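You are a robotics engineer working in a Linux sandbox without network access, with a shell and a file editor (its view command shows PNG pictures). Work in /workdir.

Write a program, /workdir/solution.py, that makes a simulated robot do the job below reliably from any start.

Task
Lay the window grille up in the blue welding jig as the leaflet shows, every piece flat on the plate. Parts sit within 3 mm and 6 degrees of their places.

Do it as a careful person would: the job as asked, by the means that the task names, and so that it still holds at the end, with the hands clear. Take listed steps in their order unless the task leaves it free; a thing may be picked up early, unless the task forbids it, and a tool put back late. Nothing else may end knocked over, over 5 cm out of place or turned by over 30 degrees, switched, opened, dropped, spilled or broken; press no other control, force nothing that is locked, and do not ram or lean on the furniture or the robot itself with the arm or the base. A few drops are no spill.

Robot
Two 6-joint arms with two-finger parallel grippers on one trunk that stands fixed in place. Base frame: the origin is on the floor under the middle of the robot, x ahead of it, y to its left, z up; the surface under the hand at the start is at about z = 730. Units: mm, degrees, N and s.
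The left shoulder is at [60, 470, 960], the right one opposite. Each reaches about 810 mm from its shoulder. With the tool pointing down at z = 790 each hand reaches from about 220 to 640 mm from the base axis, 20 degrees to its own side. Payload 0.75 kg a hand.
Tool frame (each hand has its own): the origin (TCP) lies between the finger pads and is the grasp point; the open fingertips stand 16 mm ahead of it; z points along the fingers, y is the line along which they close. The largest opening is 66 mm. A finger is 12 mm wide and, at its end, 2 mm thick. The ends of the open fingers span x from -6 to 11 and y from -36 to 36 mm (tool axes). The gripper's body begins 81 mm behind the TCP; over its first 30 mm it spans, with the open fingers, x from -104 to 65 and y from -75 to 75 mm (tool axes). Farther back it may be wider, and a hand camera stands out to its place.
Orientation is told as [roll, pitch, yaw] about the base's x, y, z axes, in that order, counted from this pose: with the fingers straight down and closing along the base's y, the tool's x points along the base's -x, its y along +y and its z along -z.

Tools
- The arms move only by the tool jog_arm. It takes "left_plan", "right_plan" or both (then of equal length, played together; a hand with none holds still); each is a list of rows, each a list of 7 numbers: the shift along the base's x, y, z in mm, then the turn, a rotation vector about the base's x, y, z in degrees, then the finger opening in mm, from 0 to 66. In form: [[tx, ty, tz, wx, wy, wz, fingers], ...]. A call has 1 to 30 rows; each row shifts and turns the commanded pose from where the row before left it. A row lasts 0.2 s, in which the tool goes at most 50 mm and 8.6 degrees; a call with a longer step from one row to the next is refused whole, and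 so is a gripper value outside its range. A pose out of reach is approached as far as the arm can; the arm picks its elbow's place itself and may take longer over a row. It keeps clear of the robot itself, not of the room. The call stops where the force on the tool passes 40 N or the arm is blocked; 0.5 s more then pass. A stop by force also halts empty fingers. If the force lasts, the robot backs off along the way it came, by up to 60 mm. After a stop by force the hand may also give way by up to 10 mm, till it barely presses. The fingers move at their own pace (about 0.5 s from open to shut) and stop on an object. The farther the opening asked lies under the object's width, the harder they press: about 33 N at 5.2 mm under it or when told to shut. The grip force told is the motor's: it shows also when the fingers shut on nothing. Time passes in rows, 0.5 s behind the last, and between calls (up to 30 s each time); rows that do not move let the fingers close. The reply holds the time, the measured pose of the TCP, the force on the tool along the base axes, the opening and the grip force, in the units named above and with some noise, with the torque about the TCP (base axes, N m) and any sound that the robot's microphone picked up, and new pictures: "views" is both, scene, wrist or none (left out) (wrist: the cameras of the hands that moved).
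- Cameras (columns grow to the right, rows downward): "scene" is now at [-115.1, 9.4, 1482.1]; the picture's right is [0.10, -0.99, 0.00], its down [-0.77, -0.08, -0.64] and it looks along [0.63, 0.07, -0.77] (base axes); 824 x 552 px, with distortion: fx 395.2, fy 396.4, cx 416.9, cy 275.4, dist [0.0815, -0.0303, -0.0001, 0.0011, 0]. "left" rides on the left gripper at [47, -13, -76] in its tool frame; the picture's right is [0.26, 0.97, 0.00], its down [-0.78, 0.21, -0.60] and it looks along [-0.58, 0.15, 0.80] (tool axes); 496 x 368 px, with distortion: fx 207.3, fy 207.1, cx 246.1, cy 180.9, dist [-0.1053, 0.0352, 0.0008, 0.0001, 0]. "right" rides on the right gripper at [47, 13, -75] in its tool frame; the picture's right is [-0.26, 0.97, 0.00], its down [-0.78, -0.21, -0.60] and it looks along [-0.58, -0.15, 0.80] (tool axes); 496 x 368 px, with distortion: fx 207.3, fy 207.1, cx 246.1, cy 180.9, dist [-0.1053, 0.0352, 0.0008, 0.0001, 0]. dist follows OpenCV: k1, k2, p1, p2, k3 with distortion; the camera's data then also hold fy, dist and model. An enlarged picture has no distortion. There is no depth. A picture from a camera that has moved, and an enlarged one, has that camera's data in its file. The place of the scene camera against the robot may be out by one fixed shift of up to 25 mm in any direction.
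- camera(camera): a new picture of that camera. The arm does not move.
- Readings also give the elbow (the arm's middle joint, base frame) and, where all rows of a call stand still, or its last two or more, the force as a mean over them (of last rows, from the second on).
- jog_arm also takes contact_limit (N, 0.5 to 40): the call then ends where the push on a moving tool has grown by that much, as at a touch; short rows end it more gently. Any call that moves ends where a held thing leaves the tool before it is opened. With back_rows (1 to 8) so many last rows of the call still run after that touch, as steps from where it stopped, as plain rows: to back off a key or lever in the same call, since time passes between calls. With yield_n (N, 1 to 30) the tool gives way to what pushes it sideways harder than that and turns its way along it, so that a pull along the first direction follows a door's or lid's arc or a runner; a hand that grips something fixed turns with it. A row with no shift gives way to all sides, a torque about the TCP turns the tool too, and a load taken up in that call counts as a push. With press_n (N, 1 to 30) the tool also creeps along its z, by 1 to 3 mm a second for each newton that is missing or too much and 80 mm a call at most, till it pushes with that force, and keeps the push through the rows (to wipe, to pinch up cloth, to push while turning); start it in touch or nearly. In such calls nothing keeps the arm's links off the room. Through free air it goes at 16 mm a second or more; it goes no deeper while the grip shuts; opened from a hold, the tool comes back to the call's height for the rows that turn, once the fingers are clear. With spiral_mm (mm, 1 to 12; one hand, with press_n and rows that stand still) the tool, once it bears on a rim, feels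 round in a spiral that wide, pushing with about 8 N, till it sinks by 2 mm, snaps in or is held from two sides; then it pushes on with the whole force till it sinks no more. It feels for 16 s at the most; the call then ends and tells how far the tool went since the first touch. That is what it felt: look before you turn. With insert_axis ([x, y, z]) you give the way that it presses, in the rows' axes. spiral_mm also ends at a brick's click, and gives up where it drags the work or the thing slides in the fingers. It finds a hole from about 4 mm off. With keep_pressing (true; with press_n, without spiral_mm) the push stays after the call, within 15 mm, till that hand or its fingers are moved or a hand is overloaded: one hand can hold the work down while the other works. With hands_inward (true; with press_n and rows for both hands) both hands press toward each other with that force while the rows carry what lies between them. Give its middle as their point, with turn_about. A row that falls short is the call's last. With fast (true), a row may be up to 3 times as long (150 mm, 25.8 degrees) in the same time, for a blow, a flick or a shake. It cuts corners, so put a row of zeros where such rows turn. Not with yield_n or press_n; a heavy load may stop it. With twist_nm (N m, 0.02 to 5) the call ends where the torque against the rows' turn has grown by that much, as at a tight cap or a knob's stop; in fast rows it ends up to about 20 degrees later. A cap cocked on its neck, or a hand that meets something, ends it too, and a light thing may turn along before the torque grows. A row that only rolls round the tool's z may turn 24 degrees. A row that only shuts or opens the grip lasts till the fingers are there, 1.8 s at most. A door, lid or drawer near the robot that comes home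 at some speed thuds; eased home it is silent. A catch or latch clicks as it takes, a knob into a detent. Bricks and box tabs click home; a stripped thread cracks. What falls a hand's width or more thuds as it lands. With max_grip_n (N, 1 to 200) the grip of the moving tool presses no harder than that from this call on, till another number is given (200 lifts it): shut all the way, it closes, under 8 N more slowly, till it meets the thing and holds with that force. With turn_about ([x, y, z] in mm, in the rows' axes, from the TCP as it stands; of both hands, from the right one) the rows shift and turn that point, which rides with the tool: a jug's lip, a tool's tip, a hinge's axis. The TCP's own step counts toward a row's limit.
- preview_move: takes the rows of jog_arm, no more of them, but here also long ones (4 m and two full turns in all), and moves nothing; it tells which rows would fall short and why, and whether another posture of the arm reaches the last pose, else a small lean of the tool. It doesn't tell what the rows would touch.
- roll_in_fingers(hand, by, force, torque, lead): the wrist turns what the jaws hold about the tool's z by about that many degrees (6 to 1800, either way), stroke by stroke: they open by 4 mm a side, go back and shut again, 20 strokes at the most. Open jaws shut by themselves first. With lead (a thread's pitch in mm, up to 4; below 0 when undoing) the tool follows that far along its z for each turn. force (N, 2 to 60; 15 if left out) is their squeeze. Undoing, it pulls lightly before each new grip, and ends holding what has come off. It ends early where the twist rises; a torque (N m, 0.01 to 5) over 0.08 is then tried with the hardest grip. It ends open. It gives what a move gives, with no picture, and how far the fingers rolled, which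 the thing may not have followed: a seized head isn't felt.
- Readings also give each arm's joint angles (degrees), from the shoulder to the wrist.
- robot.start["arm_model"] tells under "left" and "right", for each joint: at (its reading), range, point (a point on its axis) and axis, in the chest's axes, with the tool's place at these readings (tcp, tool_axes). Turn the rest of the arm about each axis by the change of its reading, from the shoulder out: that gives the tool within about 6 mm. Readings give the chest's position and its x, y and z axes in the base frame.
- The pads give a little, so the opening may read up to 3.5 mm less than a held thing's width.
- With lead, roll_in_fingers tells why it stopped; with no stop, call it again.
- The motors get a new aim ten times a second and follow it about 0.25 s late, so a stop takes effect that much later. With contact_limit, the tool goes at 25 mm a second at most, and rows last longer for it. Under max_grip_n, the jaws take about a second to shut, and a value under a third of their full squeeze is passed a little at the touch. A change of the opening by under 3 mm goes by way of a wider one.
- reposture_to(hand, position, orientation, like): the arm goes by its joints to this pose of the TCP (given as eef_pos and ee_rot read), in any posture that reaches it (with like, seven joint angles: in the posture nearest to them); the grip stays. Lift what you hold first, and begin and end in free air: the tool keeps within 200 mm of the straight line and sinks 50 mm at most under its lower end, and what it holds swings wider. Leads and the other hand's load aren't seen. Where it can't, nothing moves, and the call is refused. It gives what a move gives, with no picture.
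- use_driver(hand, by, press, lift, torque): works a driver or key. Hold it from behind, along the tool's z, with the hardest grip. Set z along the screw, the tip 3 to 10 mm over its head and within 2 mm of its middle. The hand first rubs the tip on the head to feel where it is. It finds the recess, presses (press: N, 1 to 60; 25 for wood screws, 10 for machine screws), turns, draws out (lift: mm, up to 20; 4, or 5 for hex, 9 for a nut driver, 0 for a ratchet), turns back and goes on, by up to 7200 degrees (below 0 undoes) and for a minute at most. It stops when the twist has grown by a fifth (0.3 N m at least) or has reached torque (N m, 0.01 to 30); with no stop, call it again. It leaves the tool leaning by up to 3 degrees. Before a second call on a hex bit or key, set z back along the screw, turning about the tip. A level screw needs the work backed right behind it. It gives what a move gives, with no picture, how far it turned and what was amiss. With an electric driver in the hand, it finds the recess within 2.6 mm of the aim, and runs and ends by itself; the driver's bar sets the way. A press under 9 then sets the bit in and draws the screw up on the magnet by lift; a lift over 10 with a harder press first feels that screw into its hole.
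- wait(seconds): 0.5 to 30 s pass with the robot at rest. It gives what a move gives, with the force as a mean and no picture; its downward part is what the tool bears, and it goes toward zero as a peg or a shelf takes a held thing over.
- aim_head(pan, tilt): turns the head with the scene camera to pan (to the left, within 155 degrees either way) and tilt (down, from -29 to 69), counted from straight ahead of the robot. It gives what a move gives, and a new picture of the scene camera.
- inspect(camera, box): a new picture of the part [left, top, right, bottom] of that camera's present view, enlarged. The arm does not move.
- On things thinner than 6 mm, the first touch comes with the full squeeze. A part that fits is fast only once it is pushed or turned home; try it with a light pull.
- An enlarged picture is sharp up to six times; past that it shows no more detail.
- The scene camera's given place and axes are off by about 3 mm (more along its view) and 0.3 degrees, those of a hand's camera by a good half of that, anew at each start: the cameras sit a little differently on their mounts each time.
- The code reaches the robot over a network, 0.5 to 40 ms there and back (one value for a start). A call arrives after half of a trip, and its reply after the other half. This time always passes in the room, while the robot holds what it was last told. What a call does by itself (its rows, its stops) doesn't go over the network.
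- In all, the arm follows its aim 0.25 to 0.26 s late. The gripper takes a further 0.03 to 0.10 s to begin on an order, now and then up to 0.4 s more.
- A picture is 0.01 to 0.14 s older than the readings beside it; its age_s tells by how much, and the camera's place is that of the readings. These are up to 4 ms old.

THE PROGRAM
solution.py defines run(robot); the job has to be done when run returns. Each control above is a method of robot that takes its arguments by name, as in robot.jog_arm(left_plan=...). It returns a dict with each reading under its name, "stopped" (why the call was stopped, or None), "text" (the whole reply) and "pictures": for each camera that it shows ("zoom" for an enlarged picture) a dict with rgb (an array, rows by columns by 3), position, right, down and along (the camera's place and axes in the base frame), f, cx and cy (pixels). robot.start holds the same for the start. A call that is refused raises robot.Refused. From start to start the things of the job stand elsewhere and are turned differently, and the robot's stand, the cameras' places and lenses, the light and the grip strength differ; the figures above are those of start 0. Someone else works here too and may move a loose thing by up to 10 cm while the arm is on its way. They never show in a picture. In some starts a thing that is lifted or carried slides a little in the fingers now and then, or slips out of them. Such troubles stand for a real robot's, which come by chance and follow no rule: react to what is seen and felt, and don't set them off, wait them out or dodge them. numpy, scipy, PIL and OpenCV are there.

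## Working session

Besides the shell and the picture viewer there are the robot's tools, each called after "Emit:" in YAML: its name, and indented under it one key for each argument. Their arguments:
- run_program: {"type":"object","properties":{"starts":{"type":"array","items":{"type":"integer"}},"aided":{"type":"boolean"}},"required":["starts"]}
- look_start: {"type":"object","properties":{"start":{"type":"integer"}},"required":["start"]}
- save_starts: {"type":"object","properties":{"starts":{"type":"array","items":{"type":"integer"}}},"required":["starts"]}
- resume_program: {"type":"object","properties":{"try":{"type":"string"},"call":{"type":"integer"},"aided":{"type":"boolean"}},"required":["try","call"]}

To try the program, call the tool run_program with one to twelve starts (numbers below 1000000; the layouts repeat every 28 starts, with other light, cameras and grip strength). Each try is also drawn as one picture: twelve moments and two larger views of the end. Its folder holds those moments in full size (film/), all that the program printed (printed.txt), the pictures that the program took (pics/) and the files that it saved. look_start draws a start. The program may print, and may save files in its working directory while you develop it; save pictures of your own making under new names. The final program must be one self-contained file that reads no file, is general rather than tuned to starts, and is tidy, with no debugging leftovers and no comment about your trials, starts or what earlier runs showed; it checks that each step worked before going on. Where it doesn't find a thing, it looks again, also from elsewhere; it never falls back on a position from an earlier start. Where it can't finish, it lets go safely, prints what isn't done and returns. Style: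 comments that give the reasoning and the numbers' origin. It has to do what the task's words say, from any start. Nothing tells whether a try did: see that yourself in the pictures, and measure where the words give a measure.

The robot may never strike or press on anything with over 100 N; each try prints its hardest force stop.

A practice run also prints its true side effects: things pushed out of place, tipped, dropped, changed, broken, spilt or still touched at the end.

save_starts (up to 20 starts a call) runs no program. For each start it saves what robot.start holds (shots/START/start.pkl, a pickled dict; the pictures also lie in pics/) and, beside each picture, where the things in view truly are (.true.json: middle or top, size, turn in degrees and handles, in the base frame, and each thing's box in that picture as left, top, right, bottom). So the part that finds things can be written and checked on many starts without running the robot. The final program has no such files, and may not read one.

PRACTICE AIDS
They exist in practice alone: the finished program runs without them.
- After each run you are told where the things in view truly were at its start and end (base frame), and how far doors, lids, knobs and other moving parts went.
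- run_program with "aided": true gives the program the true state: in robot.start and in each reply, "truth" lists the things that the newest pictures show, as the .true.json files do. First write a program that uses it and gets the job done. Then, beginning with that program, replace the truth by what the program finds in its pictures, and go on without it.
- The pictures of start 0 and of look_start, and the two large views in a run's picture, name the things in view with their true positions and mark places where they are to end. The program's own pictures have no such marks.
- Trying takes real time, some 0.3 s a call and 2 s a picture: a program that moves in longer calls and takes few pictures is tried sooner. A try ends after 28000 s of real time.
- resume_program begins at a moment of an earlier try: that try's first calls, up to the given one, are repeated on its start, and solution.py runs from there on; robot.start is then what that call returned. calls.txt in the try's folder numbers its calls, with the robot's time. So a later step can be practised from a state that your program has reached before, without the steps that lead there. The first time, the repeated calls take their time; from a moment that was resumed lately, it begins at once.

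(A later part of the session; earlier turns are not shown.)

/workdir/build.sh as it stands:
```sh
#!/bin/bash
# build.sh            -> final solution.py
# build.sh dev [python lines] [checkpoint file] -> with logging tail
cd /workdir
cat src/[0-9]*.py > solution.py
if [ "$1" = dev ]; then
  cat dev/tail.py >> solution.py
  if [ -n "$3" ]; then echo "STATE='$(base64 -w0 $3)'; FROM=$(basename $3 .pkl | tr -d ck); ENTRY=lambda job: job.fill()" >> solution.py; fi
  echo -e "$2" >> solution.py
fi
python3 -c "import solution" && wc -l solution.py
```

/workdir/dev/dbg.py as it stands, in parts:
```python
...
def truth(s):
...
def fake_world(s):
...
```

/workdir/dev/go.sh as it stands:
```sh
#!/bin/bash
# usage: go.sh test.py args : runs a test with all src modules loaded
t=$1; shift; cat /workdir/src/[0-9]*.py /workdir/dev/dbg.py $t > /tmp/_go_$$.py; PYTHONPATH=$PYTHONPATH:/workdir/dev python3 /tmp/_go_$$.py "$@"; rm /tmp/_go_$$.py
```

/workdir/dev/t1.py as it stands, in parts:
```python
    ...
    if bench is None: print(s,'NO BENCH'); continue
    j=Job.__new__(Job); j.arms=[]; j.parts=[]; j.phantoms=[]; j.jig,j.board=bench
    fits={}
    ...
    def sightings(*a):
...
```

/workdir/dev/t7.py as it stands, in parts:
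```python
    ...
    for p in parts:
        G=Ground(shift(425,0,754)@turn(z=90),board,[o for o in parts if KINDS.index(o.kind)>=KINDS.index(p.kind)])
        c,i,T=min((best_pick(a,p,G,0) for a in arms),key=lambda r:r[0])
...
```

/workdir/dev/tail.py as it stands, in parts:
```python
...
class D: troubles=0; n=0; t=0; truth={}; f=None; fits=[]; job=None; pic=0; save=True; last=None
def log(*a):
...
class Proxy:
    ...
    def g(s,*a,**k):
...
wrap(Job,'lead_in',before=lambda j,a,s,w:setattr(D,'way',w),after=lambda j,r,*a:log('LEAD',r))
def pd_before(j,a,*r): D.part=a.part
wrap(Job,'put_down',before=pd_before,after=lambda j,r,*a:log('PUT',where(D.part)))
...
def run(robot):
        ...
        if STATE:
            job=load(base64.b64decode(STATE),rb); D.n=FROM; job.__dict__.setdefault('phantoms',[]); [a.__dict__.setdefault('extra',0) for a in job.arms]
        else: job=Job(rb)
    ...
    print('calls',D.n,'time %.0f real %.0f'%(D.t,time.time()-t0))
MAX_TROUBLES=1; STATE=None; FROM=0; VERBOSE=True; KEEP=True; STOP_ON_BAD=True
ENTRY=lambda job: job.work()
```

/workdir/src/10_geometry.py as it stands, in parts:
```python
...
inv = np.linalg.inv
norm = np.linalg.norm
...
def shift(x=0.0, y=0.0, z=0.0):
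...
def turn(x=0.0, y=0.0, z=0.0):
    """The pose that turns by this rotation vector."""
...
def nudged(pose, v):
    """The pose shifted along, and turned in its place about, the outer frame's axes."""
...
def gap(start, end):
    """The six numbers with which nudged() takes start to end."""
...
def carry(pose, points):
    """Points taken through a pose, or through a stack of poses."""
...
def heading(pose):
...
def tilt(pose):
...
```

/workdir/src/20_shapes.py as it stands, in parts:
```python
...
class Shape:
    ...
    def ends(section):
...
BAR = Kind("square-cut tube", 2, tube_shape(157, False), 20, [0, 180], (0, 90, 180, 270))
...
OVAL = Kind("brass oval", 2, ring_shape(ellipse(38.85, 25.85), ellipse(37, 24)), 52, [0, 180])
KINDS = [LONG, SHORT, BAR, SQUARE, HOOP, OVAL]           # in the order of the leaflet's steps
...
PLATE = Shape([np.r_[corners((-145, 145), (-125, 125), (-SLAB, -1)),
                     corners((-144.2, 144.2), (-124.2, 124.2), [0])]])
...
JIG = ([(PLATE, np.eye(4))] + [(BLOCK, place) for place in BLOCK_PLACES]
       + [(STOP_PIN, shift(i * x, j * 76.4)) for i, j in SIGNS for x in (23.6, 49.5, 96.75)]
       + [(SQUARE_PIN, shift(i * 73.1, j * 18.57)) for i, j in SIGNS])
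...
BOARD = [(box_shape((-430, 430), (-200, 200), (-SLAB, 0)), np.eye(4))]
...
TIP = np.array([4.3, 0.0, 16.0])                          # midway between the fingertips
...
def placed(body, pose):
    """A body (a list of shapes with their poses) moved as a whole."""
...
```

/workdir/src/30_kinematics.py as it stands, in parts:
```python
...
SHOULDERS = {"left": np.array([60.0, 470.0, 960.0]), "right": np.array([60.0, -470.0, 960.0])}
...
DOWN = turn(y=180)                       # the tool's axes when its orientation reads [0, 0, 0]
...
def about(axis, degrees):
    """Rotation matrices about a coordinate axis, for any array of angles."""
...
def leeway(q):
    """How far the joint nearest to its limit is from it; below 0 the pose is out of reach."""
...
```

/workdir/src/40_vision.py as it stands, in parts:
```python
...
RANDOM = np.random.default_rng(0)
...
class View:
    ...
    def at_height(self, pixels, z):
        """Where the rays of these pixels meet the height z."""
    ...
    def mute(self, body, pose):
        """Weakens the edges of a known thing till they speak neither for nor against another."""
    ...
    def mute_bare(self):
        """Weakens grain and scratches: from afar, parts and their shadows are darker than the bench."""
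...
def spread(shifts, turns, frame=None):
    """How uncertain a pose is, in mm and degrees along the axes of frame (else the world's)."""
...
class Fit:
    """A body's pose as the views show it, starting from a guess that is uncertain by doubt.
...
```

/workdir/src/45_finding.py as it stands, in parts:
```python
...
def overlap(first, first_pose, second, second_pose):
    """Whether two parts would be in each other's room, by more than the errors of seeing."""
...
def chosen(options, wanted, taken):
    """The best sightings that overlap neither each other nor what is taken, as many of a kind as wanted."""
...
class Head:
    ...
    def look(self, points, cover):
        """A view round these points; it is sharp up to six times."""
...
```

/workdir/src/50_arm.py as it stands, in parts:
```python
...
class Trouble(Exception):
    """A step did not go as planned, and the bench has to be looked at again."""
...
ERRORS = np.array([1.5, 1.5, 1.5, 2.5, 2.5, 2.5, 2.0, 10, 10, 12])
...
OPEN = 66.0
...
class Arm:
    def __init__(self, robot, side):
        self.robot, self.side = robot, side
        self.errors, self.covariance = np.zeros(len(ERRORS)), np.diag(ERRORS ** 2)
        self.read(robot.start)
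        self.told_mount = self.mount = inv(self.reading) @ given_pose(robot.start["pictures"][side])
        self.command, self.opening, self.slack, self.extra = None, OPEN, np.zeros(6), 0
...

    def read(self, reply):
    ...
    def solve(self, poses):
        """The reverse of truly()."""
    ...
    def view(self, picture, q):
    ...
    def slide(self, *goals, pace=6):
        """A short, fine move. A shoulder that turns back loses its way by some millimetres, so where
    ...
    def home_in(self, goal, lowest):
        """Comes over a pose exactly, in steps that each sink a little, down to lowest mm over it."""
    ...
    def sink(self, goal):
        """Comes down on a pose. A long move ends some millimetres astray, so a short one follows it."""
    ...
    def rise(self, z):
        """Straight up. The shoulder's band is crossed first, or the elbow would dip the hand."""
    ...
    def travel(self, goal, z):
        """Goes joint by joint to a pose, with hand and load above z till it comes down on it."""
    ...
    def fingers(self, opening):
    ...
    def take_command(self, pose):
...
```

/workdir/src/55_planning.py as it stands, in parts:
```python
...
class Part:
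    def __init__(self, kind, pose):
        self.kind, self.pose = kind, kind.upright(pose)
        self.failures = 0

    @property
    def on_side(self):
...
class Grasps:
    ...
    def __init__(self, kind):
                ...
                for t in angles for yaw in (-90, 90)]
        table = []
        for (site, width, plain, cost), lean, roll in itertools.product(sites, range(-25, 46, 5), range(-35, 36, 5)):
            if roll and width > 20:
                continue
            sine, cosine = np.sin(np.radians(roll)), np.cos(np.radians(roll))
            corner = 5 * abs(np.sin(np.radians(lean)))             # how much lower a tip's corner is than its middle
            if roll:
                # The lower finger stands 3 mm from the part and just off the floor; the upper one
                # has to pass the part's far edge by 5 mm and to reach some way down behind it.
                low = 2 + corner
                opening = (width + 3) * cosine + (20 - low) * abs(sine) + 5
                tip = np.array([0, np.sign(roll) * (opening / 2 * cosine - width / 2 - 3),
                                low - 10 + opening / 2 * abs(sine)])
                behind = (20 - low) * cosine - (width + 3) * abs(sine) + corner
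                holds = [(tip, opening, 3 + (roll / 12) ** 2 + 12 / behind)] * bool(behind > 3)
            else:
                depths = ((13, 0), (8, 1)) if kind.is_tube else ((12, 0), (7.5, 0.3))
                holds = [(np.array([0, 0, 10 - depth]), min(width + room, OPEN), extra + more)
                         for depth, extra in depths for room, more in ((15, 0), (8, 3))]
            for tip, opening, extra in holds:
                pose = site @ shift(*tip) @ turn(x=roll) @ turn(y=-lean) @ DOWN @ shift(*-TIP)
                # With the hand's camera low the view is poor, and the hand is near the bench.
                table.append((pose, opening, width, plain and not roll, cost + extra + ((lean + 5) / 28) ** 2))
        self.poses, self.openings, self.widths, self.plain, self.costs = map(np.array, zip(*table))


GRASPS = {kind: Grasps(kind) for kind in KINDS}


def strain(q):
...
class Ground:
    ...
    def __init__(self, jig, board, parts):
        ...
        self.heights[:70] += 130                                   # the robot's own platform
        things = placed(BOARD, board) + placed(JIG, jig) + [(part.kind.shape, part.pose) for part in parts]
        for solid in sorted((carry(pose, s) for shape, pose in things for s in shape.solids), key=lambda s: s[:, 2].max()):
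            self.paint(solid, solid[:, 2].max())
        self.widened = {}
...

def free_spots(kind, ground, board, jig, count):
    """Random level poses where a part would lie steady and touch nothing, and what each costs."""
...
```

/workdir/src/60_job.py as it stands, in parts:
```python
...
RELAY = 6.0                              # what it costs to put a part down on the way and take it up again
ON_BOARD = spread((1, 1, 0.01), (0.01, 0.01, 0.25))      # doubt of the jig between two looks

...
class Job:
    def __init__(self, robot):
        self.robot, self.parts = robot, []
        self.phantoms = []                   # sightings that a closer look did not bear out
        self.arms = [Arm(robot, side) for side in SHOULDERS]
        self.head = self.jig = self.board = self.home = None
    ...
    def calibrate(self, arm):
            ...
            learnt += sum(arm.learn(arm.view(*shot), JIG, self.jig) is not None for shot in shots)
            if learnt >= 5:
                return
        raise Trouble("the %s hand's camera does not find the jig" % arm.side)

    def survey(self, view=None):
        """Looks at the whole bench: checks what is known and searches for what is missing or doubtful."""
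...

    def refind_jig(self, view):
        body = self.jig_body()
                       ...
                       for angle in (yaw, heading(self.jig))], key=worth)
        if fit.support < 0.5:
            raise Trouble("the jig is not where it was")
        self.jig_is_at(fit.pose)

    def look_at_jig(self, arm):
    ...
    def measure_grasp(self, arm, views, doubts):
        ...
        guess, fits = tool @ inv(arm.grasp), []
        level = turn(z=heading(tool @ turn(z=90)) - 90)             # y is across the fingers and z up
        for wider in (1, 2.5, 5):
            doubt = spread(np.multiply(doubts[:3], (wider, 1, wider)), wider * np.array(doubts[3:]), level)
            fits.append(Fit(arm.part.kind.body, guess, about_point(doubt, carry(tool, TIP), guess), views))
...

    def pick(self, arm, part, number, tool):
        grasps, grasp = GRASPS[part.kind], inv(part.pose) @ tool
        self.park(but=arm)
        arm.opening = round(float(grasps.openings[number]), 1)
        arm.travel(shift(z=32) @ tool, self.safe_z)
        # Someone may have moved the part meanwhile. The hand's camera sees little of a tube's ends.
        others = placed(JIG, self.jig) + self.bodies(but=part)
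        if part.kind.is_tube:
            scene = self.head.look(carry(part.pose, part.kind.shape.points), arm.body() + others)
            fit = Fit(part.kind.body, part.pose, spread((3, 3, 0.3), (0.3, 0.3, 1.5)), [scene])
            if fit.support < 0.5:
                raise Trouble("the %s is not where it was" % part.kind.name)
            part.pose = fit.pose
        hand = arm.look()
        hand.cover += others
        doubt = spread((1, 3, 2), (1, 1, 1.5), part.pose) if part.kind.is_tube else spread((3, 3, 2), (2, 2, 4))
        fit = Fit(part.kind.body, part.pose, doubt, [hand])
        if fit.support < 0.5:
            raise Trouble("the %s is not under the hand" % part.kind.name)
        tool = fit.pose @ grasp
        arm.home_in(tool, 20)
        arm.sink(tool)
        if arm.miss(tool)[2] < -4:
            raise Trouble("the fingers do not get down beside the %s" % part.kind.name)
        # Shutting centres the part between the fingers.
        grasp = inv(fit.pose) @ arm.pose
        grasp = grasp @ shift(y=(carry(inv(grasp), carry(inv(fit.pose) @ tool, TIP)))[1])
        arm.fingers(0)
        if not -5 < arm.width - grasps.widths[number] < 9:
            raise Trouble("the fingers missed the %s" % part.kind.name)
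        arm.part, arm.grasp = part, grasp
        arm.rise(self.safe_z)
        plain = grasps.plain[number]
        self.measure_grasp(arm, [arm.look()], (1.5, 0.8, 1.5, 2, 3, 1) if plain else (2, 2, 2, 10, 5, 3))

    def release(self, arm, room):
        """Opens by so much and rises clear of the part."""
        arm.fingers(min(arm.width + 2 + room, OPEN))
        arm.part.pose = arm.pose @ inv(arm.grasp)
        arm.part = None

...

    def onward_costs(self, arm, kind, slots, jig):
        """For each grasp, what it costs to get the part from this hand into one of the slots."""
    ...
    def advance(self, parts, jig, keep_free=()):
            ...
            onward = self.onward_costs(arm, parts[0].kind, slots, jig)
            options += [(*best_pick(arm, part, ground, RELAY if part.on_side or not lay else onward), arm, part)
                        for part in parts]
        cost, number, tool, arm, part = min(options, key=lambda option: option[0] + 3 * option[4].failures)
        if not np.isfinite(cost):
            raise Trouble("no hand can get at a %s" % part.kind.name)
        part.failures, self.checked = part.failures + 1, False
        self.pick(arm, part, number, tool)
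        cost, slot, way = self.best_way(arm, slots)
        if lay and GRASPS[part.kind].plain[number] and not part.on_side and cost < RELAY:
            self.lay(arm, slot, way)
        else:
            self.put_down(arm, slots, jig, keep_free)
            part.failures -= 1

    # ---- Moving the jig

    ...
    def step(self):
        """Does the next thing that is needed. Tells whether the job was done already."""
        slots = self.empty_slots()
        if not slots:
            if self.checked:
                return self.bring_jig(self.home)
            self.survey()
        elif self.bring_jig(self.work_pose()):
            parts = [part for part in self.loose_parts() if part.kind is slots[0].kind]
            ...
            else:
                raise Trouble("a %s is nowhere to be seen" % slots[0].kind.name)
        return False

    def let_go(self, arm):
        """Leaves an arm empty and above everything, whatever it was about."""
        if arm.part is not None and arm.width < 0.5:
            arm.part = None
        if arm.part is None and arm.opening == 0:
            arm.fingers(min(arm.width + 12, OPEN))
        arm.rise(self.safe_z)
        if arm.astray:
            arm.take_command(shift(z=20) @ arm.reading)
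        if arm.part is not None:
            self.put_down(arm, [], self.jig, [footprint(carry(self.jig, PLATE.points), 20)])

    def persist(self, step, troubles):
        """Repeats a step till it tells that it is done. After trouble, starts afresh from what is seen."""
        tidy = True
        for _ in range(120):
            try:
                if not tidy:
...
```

View /tmp/c.jpg

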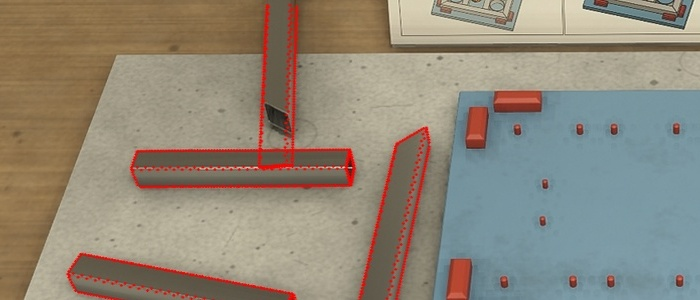

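```bash
cd /workdir && python3 - <<'EOF'
p='src/55_planning.py'; s=open(p).read()
s=s.replace('''        self.failures = 0
''','''        self.failures = 0
        self.sure = True                     # whether it has lain untouched since it was last found
''')
a=s.index('        table = []\n'); b=s.index('GRASPS = ')
s=s[:a]+'''        table = []
        for (site, width, plain, cost), lean, roll in itertools.product(sites, range(-25, 61, 5), range(-50, 51, 5)):
            if abs(roll) > {2: 50, 20: 35}.get(width, 0):
                continue
            sine, cosine = np.sin(np.radians(roll)), np.cos(np.radians(roll))
            corner = 5 * abs(np.sin(np.radians(lean)))             # how much lower a tip's corner is than its middle
            if roll:
                # The lower finger stands 3 mm from the part and just off the floor; the upper one
                # has to pass the part's far edge by 5 mm and to reach some way down behind it.
                low = 2 + corner
                opening = (width + 3) * cosine + (20 - low) * abs(sine) + 5
                tip = np.array([0, np.sign(roll) * (opening / 2 * cosine - width / 2 - 3),
                                low - 10 + opening / 2 * abs(sine)])
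                behind = (20 - low) * cosine - (width + 3) * abs(sine) + corner
                holds = [(tip, opening, 3 + (roll / 12) ** 2 + 12 / behind)] * bool(behind > 3)
            else:
                depths = ((13, 0), (8, 1)) if kind.is_tube else ((12, 0), (7.5, 0.3))
                holds = [(np.array([0, 0, 10 - depth]), min(width + room, OPEN), extra + more)
                         for depth, extra in depths for room, more in ((15, 0), (8, 3))]
            for tip, opening, extra in holds:
                # As the fingers shut, the part rolls till it lies flat between them.
                hand, height = turn(y=-lean) @ DOWN @ shift(*-TIP), tip[2] * cosine - tip[1] * sine
                # With the hand's camera low the view is poor, and the hand is near the bench.
                table.append((site @ shift(*tip) @ turn(x=roll) @ hand, site @ shift(z=height) @ hand, 10 - height,
                              opening, width, plain and not roll and lean < 50, cost + extra + ((lean + 5) / 28) ** 2))
        self.poses, self.shut, self.depths, self.openings, self.widths, self.plain, self.costs = map(np.array, zip(*table))


'''+s[b:]
s=s.replace('''def free_spots(''','''def tipped_over(kind, grasp):
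    """For a tube that was taken up on its side: the ways to hold it over the spot where it is to lie.

    The hand cannot lie flat, so it sets the tube on its edge, 38 degrees short of the quarter turn.
    That is 7 degrees past the balance and keeps the palm some 15 mm off the bench.
    """
    side = np.sign(grasp[1, 3])
    return shift(0, -10 * side, -8.5) @ turn(x=38 * side) @ shift(0, 10 * side, 10) @ kind.flips @ grasp


def free_spots(''')
open(p,'w').write(s)

p='src/60_job.py'; s=open(p).read()
a=s.index('    def survey(self'); b=s.index('    def refind_jig(')
s=s[:a]+'''    def missing(self):
        return {kind: kind.count - sum(part.kind is kind for part in self.parts) for kind in KINDS}

    def survey(self, view=None):
        """Looks at the whole bench: checks what is known and searches for what is missing or doubtful."""
        self.park()
        view, self.checked = view or self.head.survey(), True
        self.refind_jig(view)
        loose, self.doubtful, options = self.loose_parts(), [], []
        for part in self.parts:
            view.cover = placed(JIG, self.jig) + self.bodies(but=part)
            fit = Fit(part.kind.body, part.pose, spread((1.5, 1.5, 0.3), (0.1, 0.1, 1.5)), [view])
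            # A part in its place is half hidden, and the hand's camera has measured it better.
            if not part.sure or fit.support < (0.6 if part in loose else 0.4) or norm(gap(part.pose, fit.pose)[:2]) > 3:
                self.doubtful.append(part)
                options.append((part.kind, fit))
            elif part in loose:
                part.pose = fit.pose
        self.parts = [part for part in self.parts if part not in self.doubtful]
        view.cover = []
        # First the bench round the jig. What is still missing then may lie on the jig or on another part.
        self.search(view, options, margins=(5, 5, -200, -200))

    def search(self, view, options, margins):
        """Searches a view for the missing parts, once for each margin that is left out round the jig."""
        if not any(self.missing().values()):
            return
        for body, pose in [(BOARD, self.board), (JIG, self.jig)] + [(part.kind.body, part.pose) for part in self.parts]:
            view.mute(body, pose)
        view.mute_bare()
        # What has been tried four times in vain is likely no part at all.
        phantoms = [part for part in self.doubtful if part.failures > 3 and not self.on_jig(part)]
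        for margin in margins:
            def region(pixels):
                spots = view.at_height(pixels, self.jig[2, 3])
                off_jig = (abs(carry(inv(self.jig), spots))[:, :2] > (145 + margin, 125 + margin)).any(1)
                return off_jig & (spots[:, 0] > 220) & (spots[:, 0] < 900)

            ground, wanted = self.ground(), self.missing()
            options += [(kind, fit) for kind in KINDS if wanted[kind] for fit in sightings(view, kind, ground, region)]
            for kind, pose in chosen(options, wanted, [(part.kind, part.pose) for part in self.parts + phantoms]):
                self.parts.append(Part(kind, pose))
                self.parts[-1].failures = max([0] + [part.failures for part in self.doubtful
                                                     if overlap(kind, pose, part.kind, part.pose)])
                view.mute(kind.body, pose)
            options = []

    def search_by_hand(self, kind):
        """Looks for a missing part from elsewhere: with the hands' cameras, from 230 mm over the bench."""
        self.checked = False
        for arm in self.arms:
            self.park(but=arm)
            for x, y in ((330, 60), (330, 330), (480, 480), (520, 300), (480, 100)):
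                if self.missing()[kind]:
                    spot = shift(x, y * np.sign(SHOULDERS[arm.side][1]), self.jig[2, 3] + 210)
                    arm.travel(spot @ turn(y=-30) @ DOWN, self.safe_z)
                    self.search(arm.look(), [], margins=[-200])
        if self.missing()[kind]:
            raise Trouble("a %s is nowhere to be seen" % kind.name)

'''+s[b:]
s=s.replace("        self.phantoms = []                   # sightings that a closer look did not bear out\n","        self.doubtful = []                   # parts that the last survey had to find anew\n")

a=s.index('    def pick(self'); b=s.index('    def onward_costs(')
s=s[:a]+'''    def pick(self, arm, part, number, tool):
        grasps, grasp = GRASPS[part.kind], inv(part.pose) @ tool
        self.park(but=arm)
        arm.opening = round(float(grasps.openings[number]), 1)
        arm.travel(shift(z=32) @ tool, self.safe_z)
        # Someone may have moved the part meanwhile. The hand's camera sees little of a tube's ends.
        others = placed(JIG, self.jig) + self.bodies(but=part)
        if part.kind.is_tube:
            scene = self.head.look(carry(part.pose, part.kind.shape.points * (1.3, 1, 1)), arm.body() + others)
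            near, far = (Fit(part.kind.body, part.pose, spread((along, 3, 1), (0.3, 0.3, 1.5), holding_frame(part)), [scene])
                         for along in (3, 20))
            if near.support < max(0.5, far.support - 0.08):
                raise Trouble("the %s is not where it was" % part.kind.name)
            part.pose = near.pose
        hand = arm.look()
        hand.cover += others
        doubt = spread((1, 3, 2), (1, 1, 1.5), holding_frame(part)) if part.kind.is_tube else spread((3, 3, 2), (2, 2, 4))
        fit = Fit(part.kind.body, part.pose, doubt, [hand])
        if fit.support < 0.5:
            raise Trouble("the %s is not under the hand" % part.kind.name)
        tool = fit.pose @ grasp
        arm.home_in(tool, 20)
        arm.sink(tool)
        miss = tool[:3, :3].T @ arm.miss(tool)[:3]
        if arm.miss(tool)[2] < -4:
            raise Trouble("the fingers do not get down beside the %s" % part.kind.name)
        arm.fingers(0)
        if not -5 < arm.width - grasps.widths[number] < 9:
            raise Trouble("the fingers missed the %s" % part.kind.name)
        # Shutting centres the part between the fingers.
        arm.part, arm.grasp = part, grasp @ inv(grasps.poses[number]) @ grasps.shut[number] @ shift(-miss[0], 0, -miss[2])
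        arm.rise(self.safe_z)
        self.measure_grasp(arm, [arm.look()], HELD if grasps.plain[number] else LOOSELY_HELD)

    def release(self, arm, room):
        """Opens the hand by so much more than the pads give."""
        arm.fingers(min(arm.width + 2 + room, OPEN))
        arm.part.pose = arm.pose @ inv(arm.grasp)
        arm.part = None

    def put_down(self, arm, slots, jig, keep_free):
        """Lays the part, right way up, on a free spot from which it can best go on to one of these slots."""
        part, kind, ground = arm.part, arm.part.kind, self.ground()
        for outline in keep_free:
            ground.paint(outline[:, 0], self.jig[2, 3] + 5)
        spots, costs = free_spots(kind, ground, self.board, self.jig, 1500)
        on_side = kind.is_mitred and abs(arm.grasp[2, 1]) > 0.7
        holds = tipped_over(kind, arm.grasp) if on_side else arm.grasp[None]
        choice, room = RANDOM.integers(len(holds), size=len(spots)), 4 if on_side else 12
        tools = spots @ holds[choice]
        costs += strain(arm.solve(tools)) + abs(arm.solve(tools) - arm.q).max(1) / 150
        costs[~ground.admits(tools, arm.width + 2 + room)] = np.inf
        best = np.argsort(costs)[:min(np.isfinite(costs).sum(), 250)]
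        if len(best) == 0:
            raise Trouble("there is no room to put the %s down" % kind.name)
        # If no arm can go straight on from a spot, the one nearer the middle is the better.
        onward = 2 * RELAY + norm(spots[best, :2, 3] - (380, 0), axis=1) / 40
        grasps = GRASPS[kind]
        for other in self.arms:
            later = self.onward_costs(other, kind, slots, jig) + grasps.costs
            few = np.argsort(later + RELAY * ~grasps.plain)[:24]
            picks = spots[best, None, None] @ (kind.spins[::3 if kind.is_round else 1, None] @ grasps.poses[few])
            onward = np.minimum(onward, (strain(other.solve(picks)) + later[few]).min((1, 2)))
        best = best[np.argmin(costs[best] + onward)]
        arm.travel(shift(z=22) @ tools[best], self.safe_z)
        # It may have slid on the way. Its lowest point decides how far the hand can come down.
        held = tools[best] @ inv(arm.grasp)
        self.measure_grasp(arm, [arm.look()], HELD)
        slid = [carry(pose, kind.shape.points)[:, 2].min() for pose in (held, tools[best] @ inv(arm.grasp))]
        arm.sink(shift(z=np.clip(slid[0] - slid[1] - 1.5, 0, 10)) @ tools[best])
        self.release(arm, room)
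        part.pose = spots[best]
        if on_side:
            arm.slide(arm.pose @ shift(z=-22), pace=3)             # out from under it
        arm.rise(self.safe_z)

'''+s[b:]
s=s.replace('''ON_BOARD = spread(''','''# How far a part may lie from where it should in the hand: along, across and up, in mm and degrees.
HELD, LOOSELY_HELD = (1.5, 0.8, 1.5, 2, 3, 1), (2, 2, 2, 8, 5, 3)
ON_BOARD = spread(''')
s=s.replace('''        level = turn(z=heading(tool @ turn(z=90)) - 90)             # y is across the fingers and z up
''','''        level = turn(z=heading(tool @ turn(z=90)) - 90)             # y is across the fingers and z up
        level = level @ turn(x=np.degrees(np.arcsin(tool[2, 1])))
''')
s=s.replace('''        if fit.support < 0.5:
            raise Trouble("the %s does not show in the jig" % part.kind.name)
''','''        if fit.support < 0.5:
            raise Trouble("the %s does not show in the jig" % part.kind.name)
        part.sure = True
''')
s=s.replace('''            options += [(*best_pick(arm, part, ground, RELAY if part.on_side or not lay else onward), arm, part)
                        for part in parts]
''','''            for part in parts:
                # To be set on its edge, a tube must not be held deep.
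                later = RELAY + 5 * (GRASPS[part.kind].depths > 10) if part.on_side else onward if lay else RELAY
                options.append((*best_pick(arm, part, ground, later), arm, part))
''')
s=s.replace("part.failures, self.checked = part.failures + 1, False","part.failures, part.sure, self.checked = part.failures + 1, False, False")
s=s.replace('''            part.failures -= 1
''','''            part.failures -= 1
            self.survey()
''')
s=s.replace('''        cost, slot, way = self.best_way(arm, slots)
        if lay and GRASPS[part.kind].plain[number] and not part.on_side and cost < RELAY:
''','''        cost, slot, way = self.best_way(arm, slots) if lay else (np.inf, None, None)
        if GRASPS[part.kind].plain[number] and not part.on_side and cost < RELAY:
''')
s=s.replace('''                raise Trouble("a %s is nowhere to be seen" % slots[0].kind.name)
        return False''','''                self.search_by_hand(slots[0].kind)
        return False''')
a=s.index('    def let_go(self'); b=s.index('    def persist(')
s=s[:a]+'''    def let_go(self, arm):
        """Leaves an arm empty and above everything, whatever it was about."""
        if arm.part is None and arm.opening == 0:
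            arm.fingers(min(arm.width + 12, OPEN))
        arm.rise(self.safe_z)
        if arm.astray:
            arm.take_command(shift(z=20) @ arm.reading)
        if arm.part is not None and arm.width < 4:
            # Shut fingers may yet hold a ring's thin wall.
            try:
                self.measure_grasp(arm, [arm.look()], LOOSELY_HELD)
            except Trouble:
                arm.part = None
        if arm.part is not None:
            self.put_down(arm, [], self.jig, [footprint(carry(self.jig, PLATE.points), 20)])

'''+s[b:]
open(p,'w').write(s)
EOF
sed -i 's/j.phantoms=\[\]; //' dev/t1.py dev/t2.py; sed -i "s/job.__dict__.setdefault('phantoms',\[\])/[p.__dict__.setdefault('sure',True) for p in job.parts]/" dev/tail.py
sed -i 's/shift(425,0,754)@turn(z=90)/jig/' dev/t7.py; time dev/go.sh dev/t7.py
```

```text
2 square-c c13 roll-25 tilt35 w20 x-20
4 square-c c21 roll-30 tilt31 w20 x60
5 long mit c21 roll-30 tilt30 w20 x-60
12 brass ov c14 roll20 tilt40 w2 x-14
15 square-c c19 roll-30 tilt31 w20 x-40
16 square-c c15 roll-25 tilt32 w20 x-20
17 square-c c13 roll-30 tilt31 w20 x-0
19 brass ov NONE [ 768.00 -326.00  751.00] 0
20 square-c c16 roll-30 tilt33 w20 x-20
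21 square-c NONE [ 770.00  322.00  751.00] 0
22 square-c c13 roll-30 tilt30 w20 x0
23 long mit c15 roll-30 tilt30 w20 x0
real	0m53.259s
user	0m34.051s
sys	0m0.906s
```

```bash
cd /workdir && cat > /tmp/a.py <<'EOF'
for s,kind,sd in((19,OVAL,1),(21,BAR,0)):
    arms,jig,board,parts=fake_world(s); a=arms[sd]
    t=[t for t in truth(s) if t['name']==kind.name and t['centre'][0]>760][0]; print(t['centre'],t['yaw'],t['tilt'])
    pose=shift(*t['centre'])@turn(z=t['yaw']+90*(kind is OVAL))
    ax=np.array([0,1.,0]) if kind is OVAL else np.cross([0,0,1],pose[:3,0]*np.sign(pose[0,0]))
    p=Part(kind,nudged(pose,np.r_[0,0,0,ax*t['tilt']]))
    G=Ground(jig,board,[p]); g=GRASPS[kind]
    tools=holding_frame(p)@kind.spins[:,None]@g.poses
    q=a.solve(tools); c=strain(q)+g.costs; i=np.nonzero(np.isfinite(c)); ok=G.admits(tools[i],g.openings[i[1]]) if len(i[0]) else np.zeros(0)
    print(len(i[0]),ok.sum(),'best leeway',leeway(q).max())
    for k in np.argsort(c[i])[:4]:
        n=i[1][k]; R=g.poses[n]; T=tools[i][k]
        bl=G.BLADE+[0,g.openings[n]/2,0]; bl=carry(T,np.r_[bl,bl*[1,-1,1]]); bu=carry(T,G.BULK)
        print('c%.0f roll %.0f tilt %.0f'%(c[i][k],np.degrees(np.arcsin(R[2,1])),tilt(R)),carry(R,TIP),q[i][k],'blade %.1f bulk %.1f'%((bl[:,2]-G.under(bl,2)).min(),(bu[:,2]-G.under(bu,12)).min()))
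EOF
dev/go.sh /tmp/a.py
```

```text
[768.0, -326.0, 751.0] 95.0 17
314 4 best leeway 9.703242831720644
c6 roll 0 tilt 60 [ 0.00  0.00 -2.00] [ 12.78  78.51  33.26 -10.17  25.68  16.03] blade 4.5 bulk 26.3
c7 roll 0 tilt 60 [ 0.00  0.00  2.50] [12.75 78.39 32.64 -9.86 26.41 15.67] blade 8.8 bulk 30.6
c9 roll 0 tilt 60 [ 0.00  0.00 -2.00] [ 12.78  78.51  33.26 -10.17  25.68  16.03] blade 4.4 bulk 26.3
c10 roll 0 tilt 55 [-14.48  22.96  -2.00] [ 10.43  78.04  31.42  18.46  33.68 -18.92] blade -10.1 bulk 36.2
[770.0, 322.0, 751.0] 43.0 10
64 10 best leeway 7.066672517291778
c19 roll 30 tilt 38 [-40.00  -1.23   2.33] [-14.64  78.10  27.58  -0.52  42.14 113.36] blade -23.3 bulk 56.0
c19 roll 30 tilt 38 [ 40.00   1.23   2.33] [-14.64  78.10  27.58  -0.52  42.14 113.36] blade -23.3 bulk 56.0
c19 roll 25 tilt 35 [ 60.00   1.75   0.99] [-16.96  78.56  24.71   3.43  48.82 110.73] blade 8.0 bulk 66.8
c19 roll 25 tilt 35 [-60.00  -1.75   0.99] [-16.96  78.56  24.71   3.43  48.82 110.73] blade 8.0 bulk 66.8
```

```bash
cd /workdir && python3 - <<'EOF'
p='src/55_planning.py'; s=open(p).read()
s=s.replace('''        things = placed(BOARD, board) + placed(JIG, jig) + [(part.kind.shape, part.pose) for part in parts]
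        for solid in sorted((carry(pose, s) for shape, pose in things for s in shape.solids), key=lambda s: s[:, 2].max()):
''','''        solids = [carry(pose, shape.points) for shape, pose in placed(BOARD, board) + placed(JIG, jig)]
        for part in parts:
            pieces = part.kind.shape.solids
            if part.kind.is_tube:                                  # in slices, as it may slope
                cuts = np.linspace(-1, 1, 13) * pieces[0][:, 0].max()
                pieces = [np.clip(pieces[0], (a, -10, -10), (b, 10, 10)) for a, b in zip(cuts, cuts[1:])]
            solids += [carry(part.pose, piece) for piece in pieces]
        for solid in sorted(solids, key=lambda solid: solid[:, 2].max()):
''')
open(p,'w').write(s)
p='src/60_job.py'; s=open(p).read()
a=s.index('    def persist(')
s=s[:a]+'''    def work(self, patience=20):
        """Takes step after step. After trouble it lets go, looks at the bench and goes on from there."""
        tidy = True
        for _ in range(150):
            try:
                if not tidy and self.jig is not None:
                    for arm in self.arms:
                        self.let_go(arm)
                    self.survey()
                tidy = True
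                if self.step():
                    print("The grille is laid up.")
                    return
            except (Trouble, self.robot.Refused) as trouble:
                print("Trouble:", trouble)
                tidy, patience = False, patience - 1
                if patience < 0:
                    break
        self.give_up()

    def give_up(self):
        """Lets go, takes the hands clear and tells what is left to do."""
        if self.jig is None:
            print("Not done: nothing is laid, as the jig was not found.")
            return
        for action in [lambda arm=arm: self.let_go(arm) for arm in self.arms * 2] + [self.park]:
            try:
                action()
            except (Trouble, self.robot.Refused) as trouble:
                print("Trouble:", trouble)
        left = ["a %s is not in its place" % slot.kind.name for slot in self.empty_slots()]
        print("Not done:", "; ".join(left or ["the jig is filled, but not back where it stood"]))


def run(robot):
    Job(robot).work()
'''
s=s.replace('''        slots = self.empty_slots()
        if not slots:
            if self.checked:
                return self.bring_jig(self.home)
            self.survey()
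''','''        if self.jig is None:
            self.survey(self.find_bench())
        for arm in self.arms:
            if not arm.calibrated:
                self.calibrate(arm)
        slots = self.empty_slots()
        if not slots:
            if self.checked:
                return self.bring_jig(self.home)
            self.survey()
''')
s=s.replace('''            if learnt >= 5:
                return
''','''            if learnt >= 5:
                arm.calibrated = True
                return
''')
open(p,'w').write(s)
p='src/50_arm.py'; s=open(p).read()
s=s.replace('''np.diag(ERRORS ** 2)
        self.read(''','''np.diag(ERRORS ** 2)
        self.calibrated = False
        self.read(''')
open(p,'w').write(s)
s=open('dev/tail.py').read()
s=s.replace("MAX_TROUBLES=1; STATE=None; FROM=0; VERBOSE=True; KEEP=True; STOP_ON_BAD=True","MAX_TROUBLES=7; STATE=None; FROM=0; VERBOSE=True; KEEP=True; STOP_ON_BAD=False")
s=s.replace("a.__dict__.setdefault('extra',0)","(a.__dict__.setdefault('extra',0),a.__dict__.setdefault('calibrated',True))")
s=s.replace("def pd_before(j,a,*r): D.part=a.part","def pd_before(j,a,*r): D.part=a.part; log('PUTTING',a.side,'roll %.0f'%np.degrees(np.arcsin(a.grasp[2,1])))")
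open('dev/tail.py','w').write(s)
EOF
sed -i 's/job.fill()/job.work()/' build.sh
cat > dev/s.sh <<'EOF'
#!/bin/bash
# short story of a try
grep -h "TROUBLE\|RESULT\|PICK\|PUT \|LEAD False\|STOPPED\|SOUND\|moved\|Error\|Traceback" $1/dev.txt | sed -E 's/ q \[.*//; s/ open .*//; s/ +/ /g; s/\[ /[/g; s/^\[([0-9]+) [0-9]+s\]/\1/; s/RESULT/=/; s/PICK //' | cut -c1-${2:-110}
EOF
cat > dev/e.sh <<'EOF'
#!/bin/bash
# only the bad news of several tries
for d in "$@"; do echo "== $d $(tail -2 $d/printed.txt | tr '\n' ' ' | cut -c1-160) laid $(grep -c 'RESULT.* ok' $d/dev.txt) put $(grep -c '\] PUT ' $d/dev.txt)"; grep -h "TROUBLE\|BAD\|LEAD False\|STOPPED\|SOUND\|Error" $d/dev.txt | sed -E 's/ +/ /g; s/\[ /[/g; s/^\[([0-9]+) [0-9]+s\]/\1/' | cut -c1-120 | tr '\n' ';'; echo; done
EOF
chmod +x dev/*.sh; ./build.sh dev ""
```

```text
2028 solution.py
```

Emit:
run_program:
  starts: [0,5,8,4]

```text
start 0: the program ran to its end; ended at 1248 s after 794 calls; force stops 0; side effects: none; picture: runs/020_start0/film.png
truly, at the start (base frame, mm): welding jig middle [578.0, 10.0, 754.0], turned -90.0 degrees; long mitred tube middle [713.0, 346.0, 752.0], turned -98.0 degrees; long mitred tube middle [469.0, 375.0, 752.0], turned 89.0 degrees; short mitred tube middle [562.0, 340.0, 752.0], turned -91.0 degrees; short mitred tube middle [374.0, 232.0, 752.0], turned 61.0 degrees; square-cut tube middle [620.0, 307.0, 752.0], turned -90.0 degrees; square-cut tube middle [663.0, 359.0, 752.0], turned -89.0 degrees; round hoop middle [410.0, -357.0, 752.0], turned -23.0 degrees; round hoop middle [657.0, -373.0, 752.0], turned 86.0 degrees; round hoop middle [496.0, -428.0, 749.0], turned -14.0 degrees; round hoop middle [619.0, -453.0, 740.0], turned -22.0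 degrees; brass square middle [381.0, 8.0, 752.0], turned -133.0 degrees; brass square middle [597.0, -243.0, 752.0], turned 115.0 degrees; brass oval middle [320.0, -95.0, 740.0], turned -29.0 degrees; brass oval middle [512.0, -181.0, 752.0], turned 86.0 degrees; white job board middle [563.0, 10.0, 736.0], turned -90.0 degrees
truly, at the end (base frame, mm): welding jig middle [577.0, 9.0, 754.0], turned -90.0 degrees; long mitred tube middle [666.0, 10.0, 764.0], turned -90.0 degrees; long mitred tube middle [487.0, 10.0, 764.0], turned 90.0 degrees; short mitred tube middle [575.0, -100.0, 764.0], turned 180.0 degrees; short mitred tube middle [576.0, 119.0, 764.0], turned 0.0 degrees; square-cut tube middle [576.0, 46.0, 764.0], turned 180.0 degrees; square-cut tube middle [576.0, -27.0, 764.0], turned 180.0 degrees; round hoop middle [523.0, -64.0, 764.0], turned -23.0 degrees; round hoop middle [524.0, 83.0, 764.0], turned 149.0 degrees; round hoop middle [629.0, 83.0, 764.0], turned -22.0 degrees; round hoop middle [629.0, -64.0, 764.0], turned 11.0 degrees; brass square middle [577.0, 83.0, 764.0], turned -135.0 degrees; brass square middle [575.0, -64.0, 764.0], turned 138.0 degrees; brass oval middle [537.0, 9.0, 764.0], turned 90.0 degrees; brass oval middle [615.0, 9.0, 764.0], turned 90.0 degrees; cloth middle [402.0, -561.0, 741.0], its own corners [[429.0, -601.0, 731.0], [463.0, -502.0, 731.0], [326.0, -480.0, 731.0], [337.0, -621.0, 733.0]], 54% lying open
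The grille is laid up.
calls 794 time 1248 real 1358

start 5: the program ran to its end; ended at 1096 s after 516 calls; force stops 0; side effects: none; picture: runs/020_start5/film.png
truly, at the start (base frame, mm): welding jig middle [578.0, 10.0, 754.0], turned -90.0 degrees; long mitred tube middle [734.0, 261.0, 752.0], turned -93.0 degrees; long mitred tube middle [463.0, 307.0, 752.0], turned -90.0 degrees; short mitred tube middle [568.0, 307.0, 752.0], turned -90.0 degrees; short mitred tube middle [335.0, 123.0, 740.0], turned 86.0 degrees; square-cut tube middle [631.0, 352.0, 752.0], turned -70.0 degrees; square-cut tube middle [342.0, 325.0, 749.0], turned 30.0 degrees; round hoop middle [627.0, -462.0, 740.0], turned -85.0 degrees; round hoop middle [337.0, -268.0, 740.0], turned 8.0 degrees; round hoop middle [748.0, -309.0, 752.0], turned -37.0 degrees; round hoop middle [531.0, -350.0, 752.0], turned 42.0 degrees; brass square middle [437.0, -271.0, 752.0], turned 118.0 degrees; brass square middle [394.0, -355.0, 752.0], turned -144.0 degrees; brass oval middle [629.0, -223.0, 752.0], turned -27.0 degrees; brass oval middle [384.0, -94.0, 752.0], turned 141.0 degrees; white job board middle [563.0, 10.0, 736.0], turned -90.0 degrees
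truly, at the end (base frame, mm): welding jig middle [428.0, 13.0, 754.0], turned -90.0 degrees; long mitred tube middle [517.0, 13.0, 764.0], turned -90.0 degrees; long mitred tube middle [339.0, 12.0, 764.0], turned 90.0 degrees; short mitred tube middle [426.0, 123.0, 764.0], turned 0.0 degrees; short mitred tube middle [647.0, -329.0, 755.0], turned 136.0 degrees; square-cut tube middle [631.0, 352.0, 752.0], turned -70.0 degrees; square-cut tube middle [342.0, 325.0, 749.0], turned 30.0 degrees; round hoop middle [627.0, -462.0, 740.0], turned -85.0 degrees; round hoop middle [337.0, -268.0, 740.0], turned 8.0 degrees; round hoop middle [748.0, -309.0, 752.0], turned -37.0 degrees; round hoop middle [531.0, -350.0, 752.0], turned 42.0 degrees; brass square middle [437.0, -271.0, 752.0], turned 118.0 degrees; brass square middle [394.0, -355.0, 752.0], turned -144.0 degrees; brass oval middle [629.0, -223.0, 752.0], turned -27.0 degrees; brass oval middle [513.0, -241.0, 752.0], turned 135.0 degrees; cloth middle [402.0, -561.0, 741.0], its own corners [[429.0, -601.0, 731.0], [463.0, -502.0, 731.0], [326.0, -480.0, 731.0], [337.0, -621.0, 733.0]], 54% lying open
Trouble: there is no room to put the short mitred tube down
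Trouble: there is no room to put the short mitred tube down
Trouble: the short mitred tube does not go into its place
Trouble: the short mitred tube is not where it was
Trouble: the short mitred tube is not where it was
Trouble: the short mitred tube is not where it was
Trouble: no hand can get at a short mitred tube
stopped on bad
calls 516 time 1081 real 1307

start 8: the program ran to its end; ended at 1230 s after 806 calls; force stops 0; side effects: none; picture: runs/020_start8/film.png
truly, at the start (base frame, mm): welding jig middle [563.0, 24.0, 754.0], turned -2.0 degrees; long mitred tube middle [658.0, 364.0, 752.0], turned -92.0 degrees; long mitred tube middle [720.0, 340.0, 752.0], turned -96.0 degrees; short mitred tube middle [560.0, 390.0, 752.0], turned -90.0 degrees; short mitred tube middle [476.0, 300.0, 752.0], turned 63.0 degrees; square-cut tube middle [610.0, 367.0, 752.0], turned 86.0 degrees; square-cut tube middle [331.0, 240.0, 740.0], turned 94.0 degrees; round hoop middle [524.0, -429.0, 749.0], turned 129.0 degrees; round hoop middle [633.0, -463.0, 740.0], turned -37.0 degrees; round hoop middle [694.0, -371.0, 752.0], turned -167.0 degrees; round hoop middle [512.0, -185.0, 752.0], turned -24.0 degrees; brass square middle [627.0, -176.0, 752.0], turned 5.0 degrees; brass square middle [351.0, -208.0, 748.0], turned 83.0 degrees; brass oval middle [349.0, 80.0, 749.0], turned -70.0 degrees; brass oval middle [554.0, -283.0, 752.0], turned 49.0 degrees; white job board middle [563.0, 10.0, 736.0], turned -90.0 degrees
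truly, at the end (base frame, mm): welding jig middle [564.0, 24.0, 754.0], turned -2.0 degrees; long mitred tube middle [567.0, 113.0, 764.0], turned -2.0 degrees; long mitred tube middle [560.0, -65.0, 764.0], turned 178.0 degrees; short mitred tube middle [673.0, 19.0, 764.0], turned -92.0 degrees; short mitred tube middle [454.0, 28.0, 764.0], turned 88.0 degrees; square-cut tube middle [600.0, 22.0, 764.0], turned 88.0 degrees; square-cut tube middle [527.0, 25.0, 764.0], turned 88.0 degrees; round hoop middle [488.0, -25.0, 764.0], turned -160.0 degrees; round hoop middle [492.0, 78.0, 764.0], turned 104.0 degrees; round hoop middle [639.0, 74.0, 764.0], turned -137.0 degrees; round hoop middle [634.0, -32.0, 764.0], turned -10.0 degrees; brass square middle [636.0, 21.0, 764.0], turned 43.0 degrees; brass square middle [490.0, 26.0, 764.0], turned 42.0 degrees; brass oval middle [565.0, 63.0, 764.0], turned -1.0 degrees; brass oval middle [562.0, -15.0, 764.0], turned 179.0 degrees; cloth middle [402.0, -561.0, 741.0], its own corners [[429.0, -601.0, 731.0], [463.0, -502.0, 731.0], [326.0, -480.0, 731.0], [337.0, -621.0, 733.0]], 54% lying open
Trouble: the long mitred tube is not under the hand
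The grille is laid up.
calls 806 time 1230 real 1327

start 4: the program ran to its end; ended at 1020 s after 562 calls; force stops 0; side effects: grille bar0 is still touched; picture: runs/020_start4/film.png
truly, at the start (base frame, mm): welding jig middle [578.0, -90.0, 754.0], turned -90.0 degrees; long mitred tube middle [673.0, 207.0, 752.0], turned -90.0 degrees; long mitred tube middle [463.0, 207.0, 752.0], turned -90.0 degrees; short mitred tube middle [566.0, 235.0, 752.0], turned -97.0 degrees; short mitred tube middle [336.0, 179.0, 749.0], turned 35.0 degrees; square-cut tube middle [724.0, 196.0, 752.0], turned 90.0 degrees; square-cut tube middle [515.0, 207.0, 752.0], turned -90.0 degrees; round hoop middle [450.0, -338.0, 752.0], turned 155.0 degrees; round hoop middle [346.0, -356.0, 747.0], turned 98.0 degrees; round hoop middle [762.0, -342.0, 752.0], turned 90.0 degrees; round hoop middle [612.0, -527.0, 750.0], turned -113.0 degrees; brass square middle [369.0, -93.0, 752.0], turned -20.0 degrees; brass square middle [352.0, -428.0, 748.0], turned 62.0 degrees; brass oval middle [382.0, -194.0, 752.0], turned 123.0 degrees; brass oval middle [695.0, -436.0, 752.0], turned 100.0 degrees; white job board middle [563.0, -90.0, 736.0], turned -90.0 degrees
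truly, at the end (base frame, mm): welding jig middle [426.0, -10.0, 754.0], turned -89.0 degrees; long mitred tube middle [515.0, -8.0, 764.0], turned -89.0 degrees; long mitred tube middle [337.0, -11.0, 764.0], turned 91.0 degrees; short mitred tube middle [427.0, -120.0, 764.0], turned -179.0 degrees; short mitred tube middle [425.0, 99.0, 764.0], turned 0.0 degrees; square-cut tube middle [737.0, 194.0, 752.0], turned 88.0 degrees; square-cut tube middle [426.0, 26.0, 764.0], turned -179.0 degrees; round hoop middle [450.0, -338.0, 752.0], turned 155.0 degrees; round hoop middle [345.0, -356.0, 747.0], turned 98.0 degrees; round hoop middle [762.0, -342.0, 752.0], turned 89.0 degrees; round hoop middle [612.0, -527.0, 750.0], turned -113.0 degrees; brass square middle [529.0, -310.0, 752.0], turned -61.0 degrees; brass square middle [352.0, -428.0, 748.0], turned 62.0 degrees; brass oval middle [306.0, -244.0, 740.0], turned 149.0 degrees; brass oval middle [695.0, -436.0, 752.0], turned 100.0 degrees; cloth middle [402.0, -661.0, 741.0], its own corners [[429.0, -701.0, 731.0], [463.0, -602.0, 731.0], [326.0, -580.0, 731.0], [337.0, -721.0, 733.0]], 54% lying open
Trouble: there is no room to put the long mitred tube down
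Trouble: there is no room to put the long mitred tube down
Trouble: there is no room to put the long mitred tube down
Trouble: there is no room to put the long mitred tube down
Trouble: no hand can get at a square-cut tube
Trouble: no hand can get at a square-cut tube
Trouble: no hand can get at a square-cut tube
stopped on bad
calls 562 time 1020 real 1124
```

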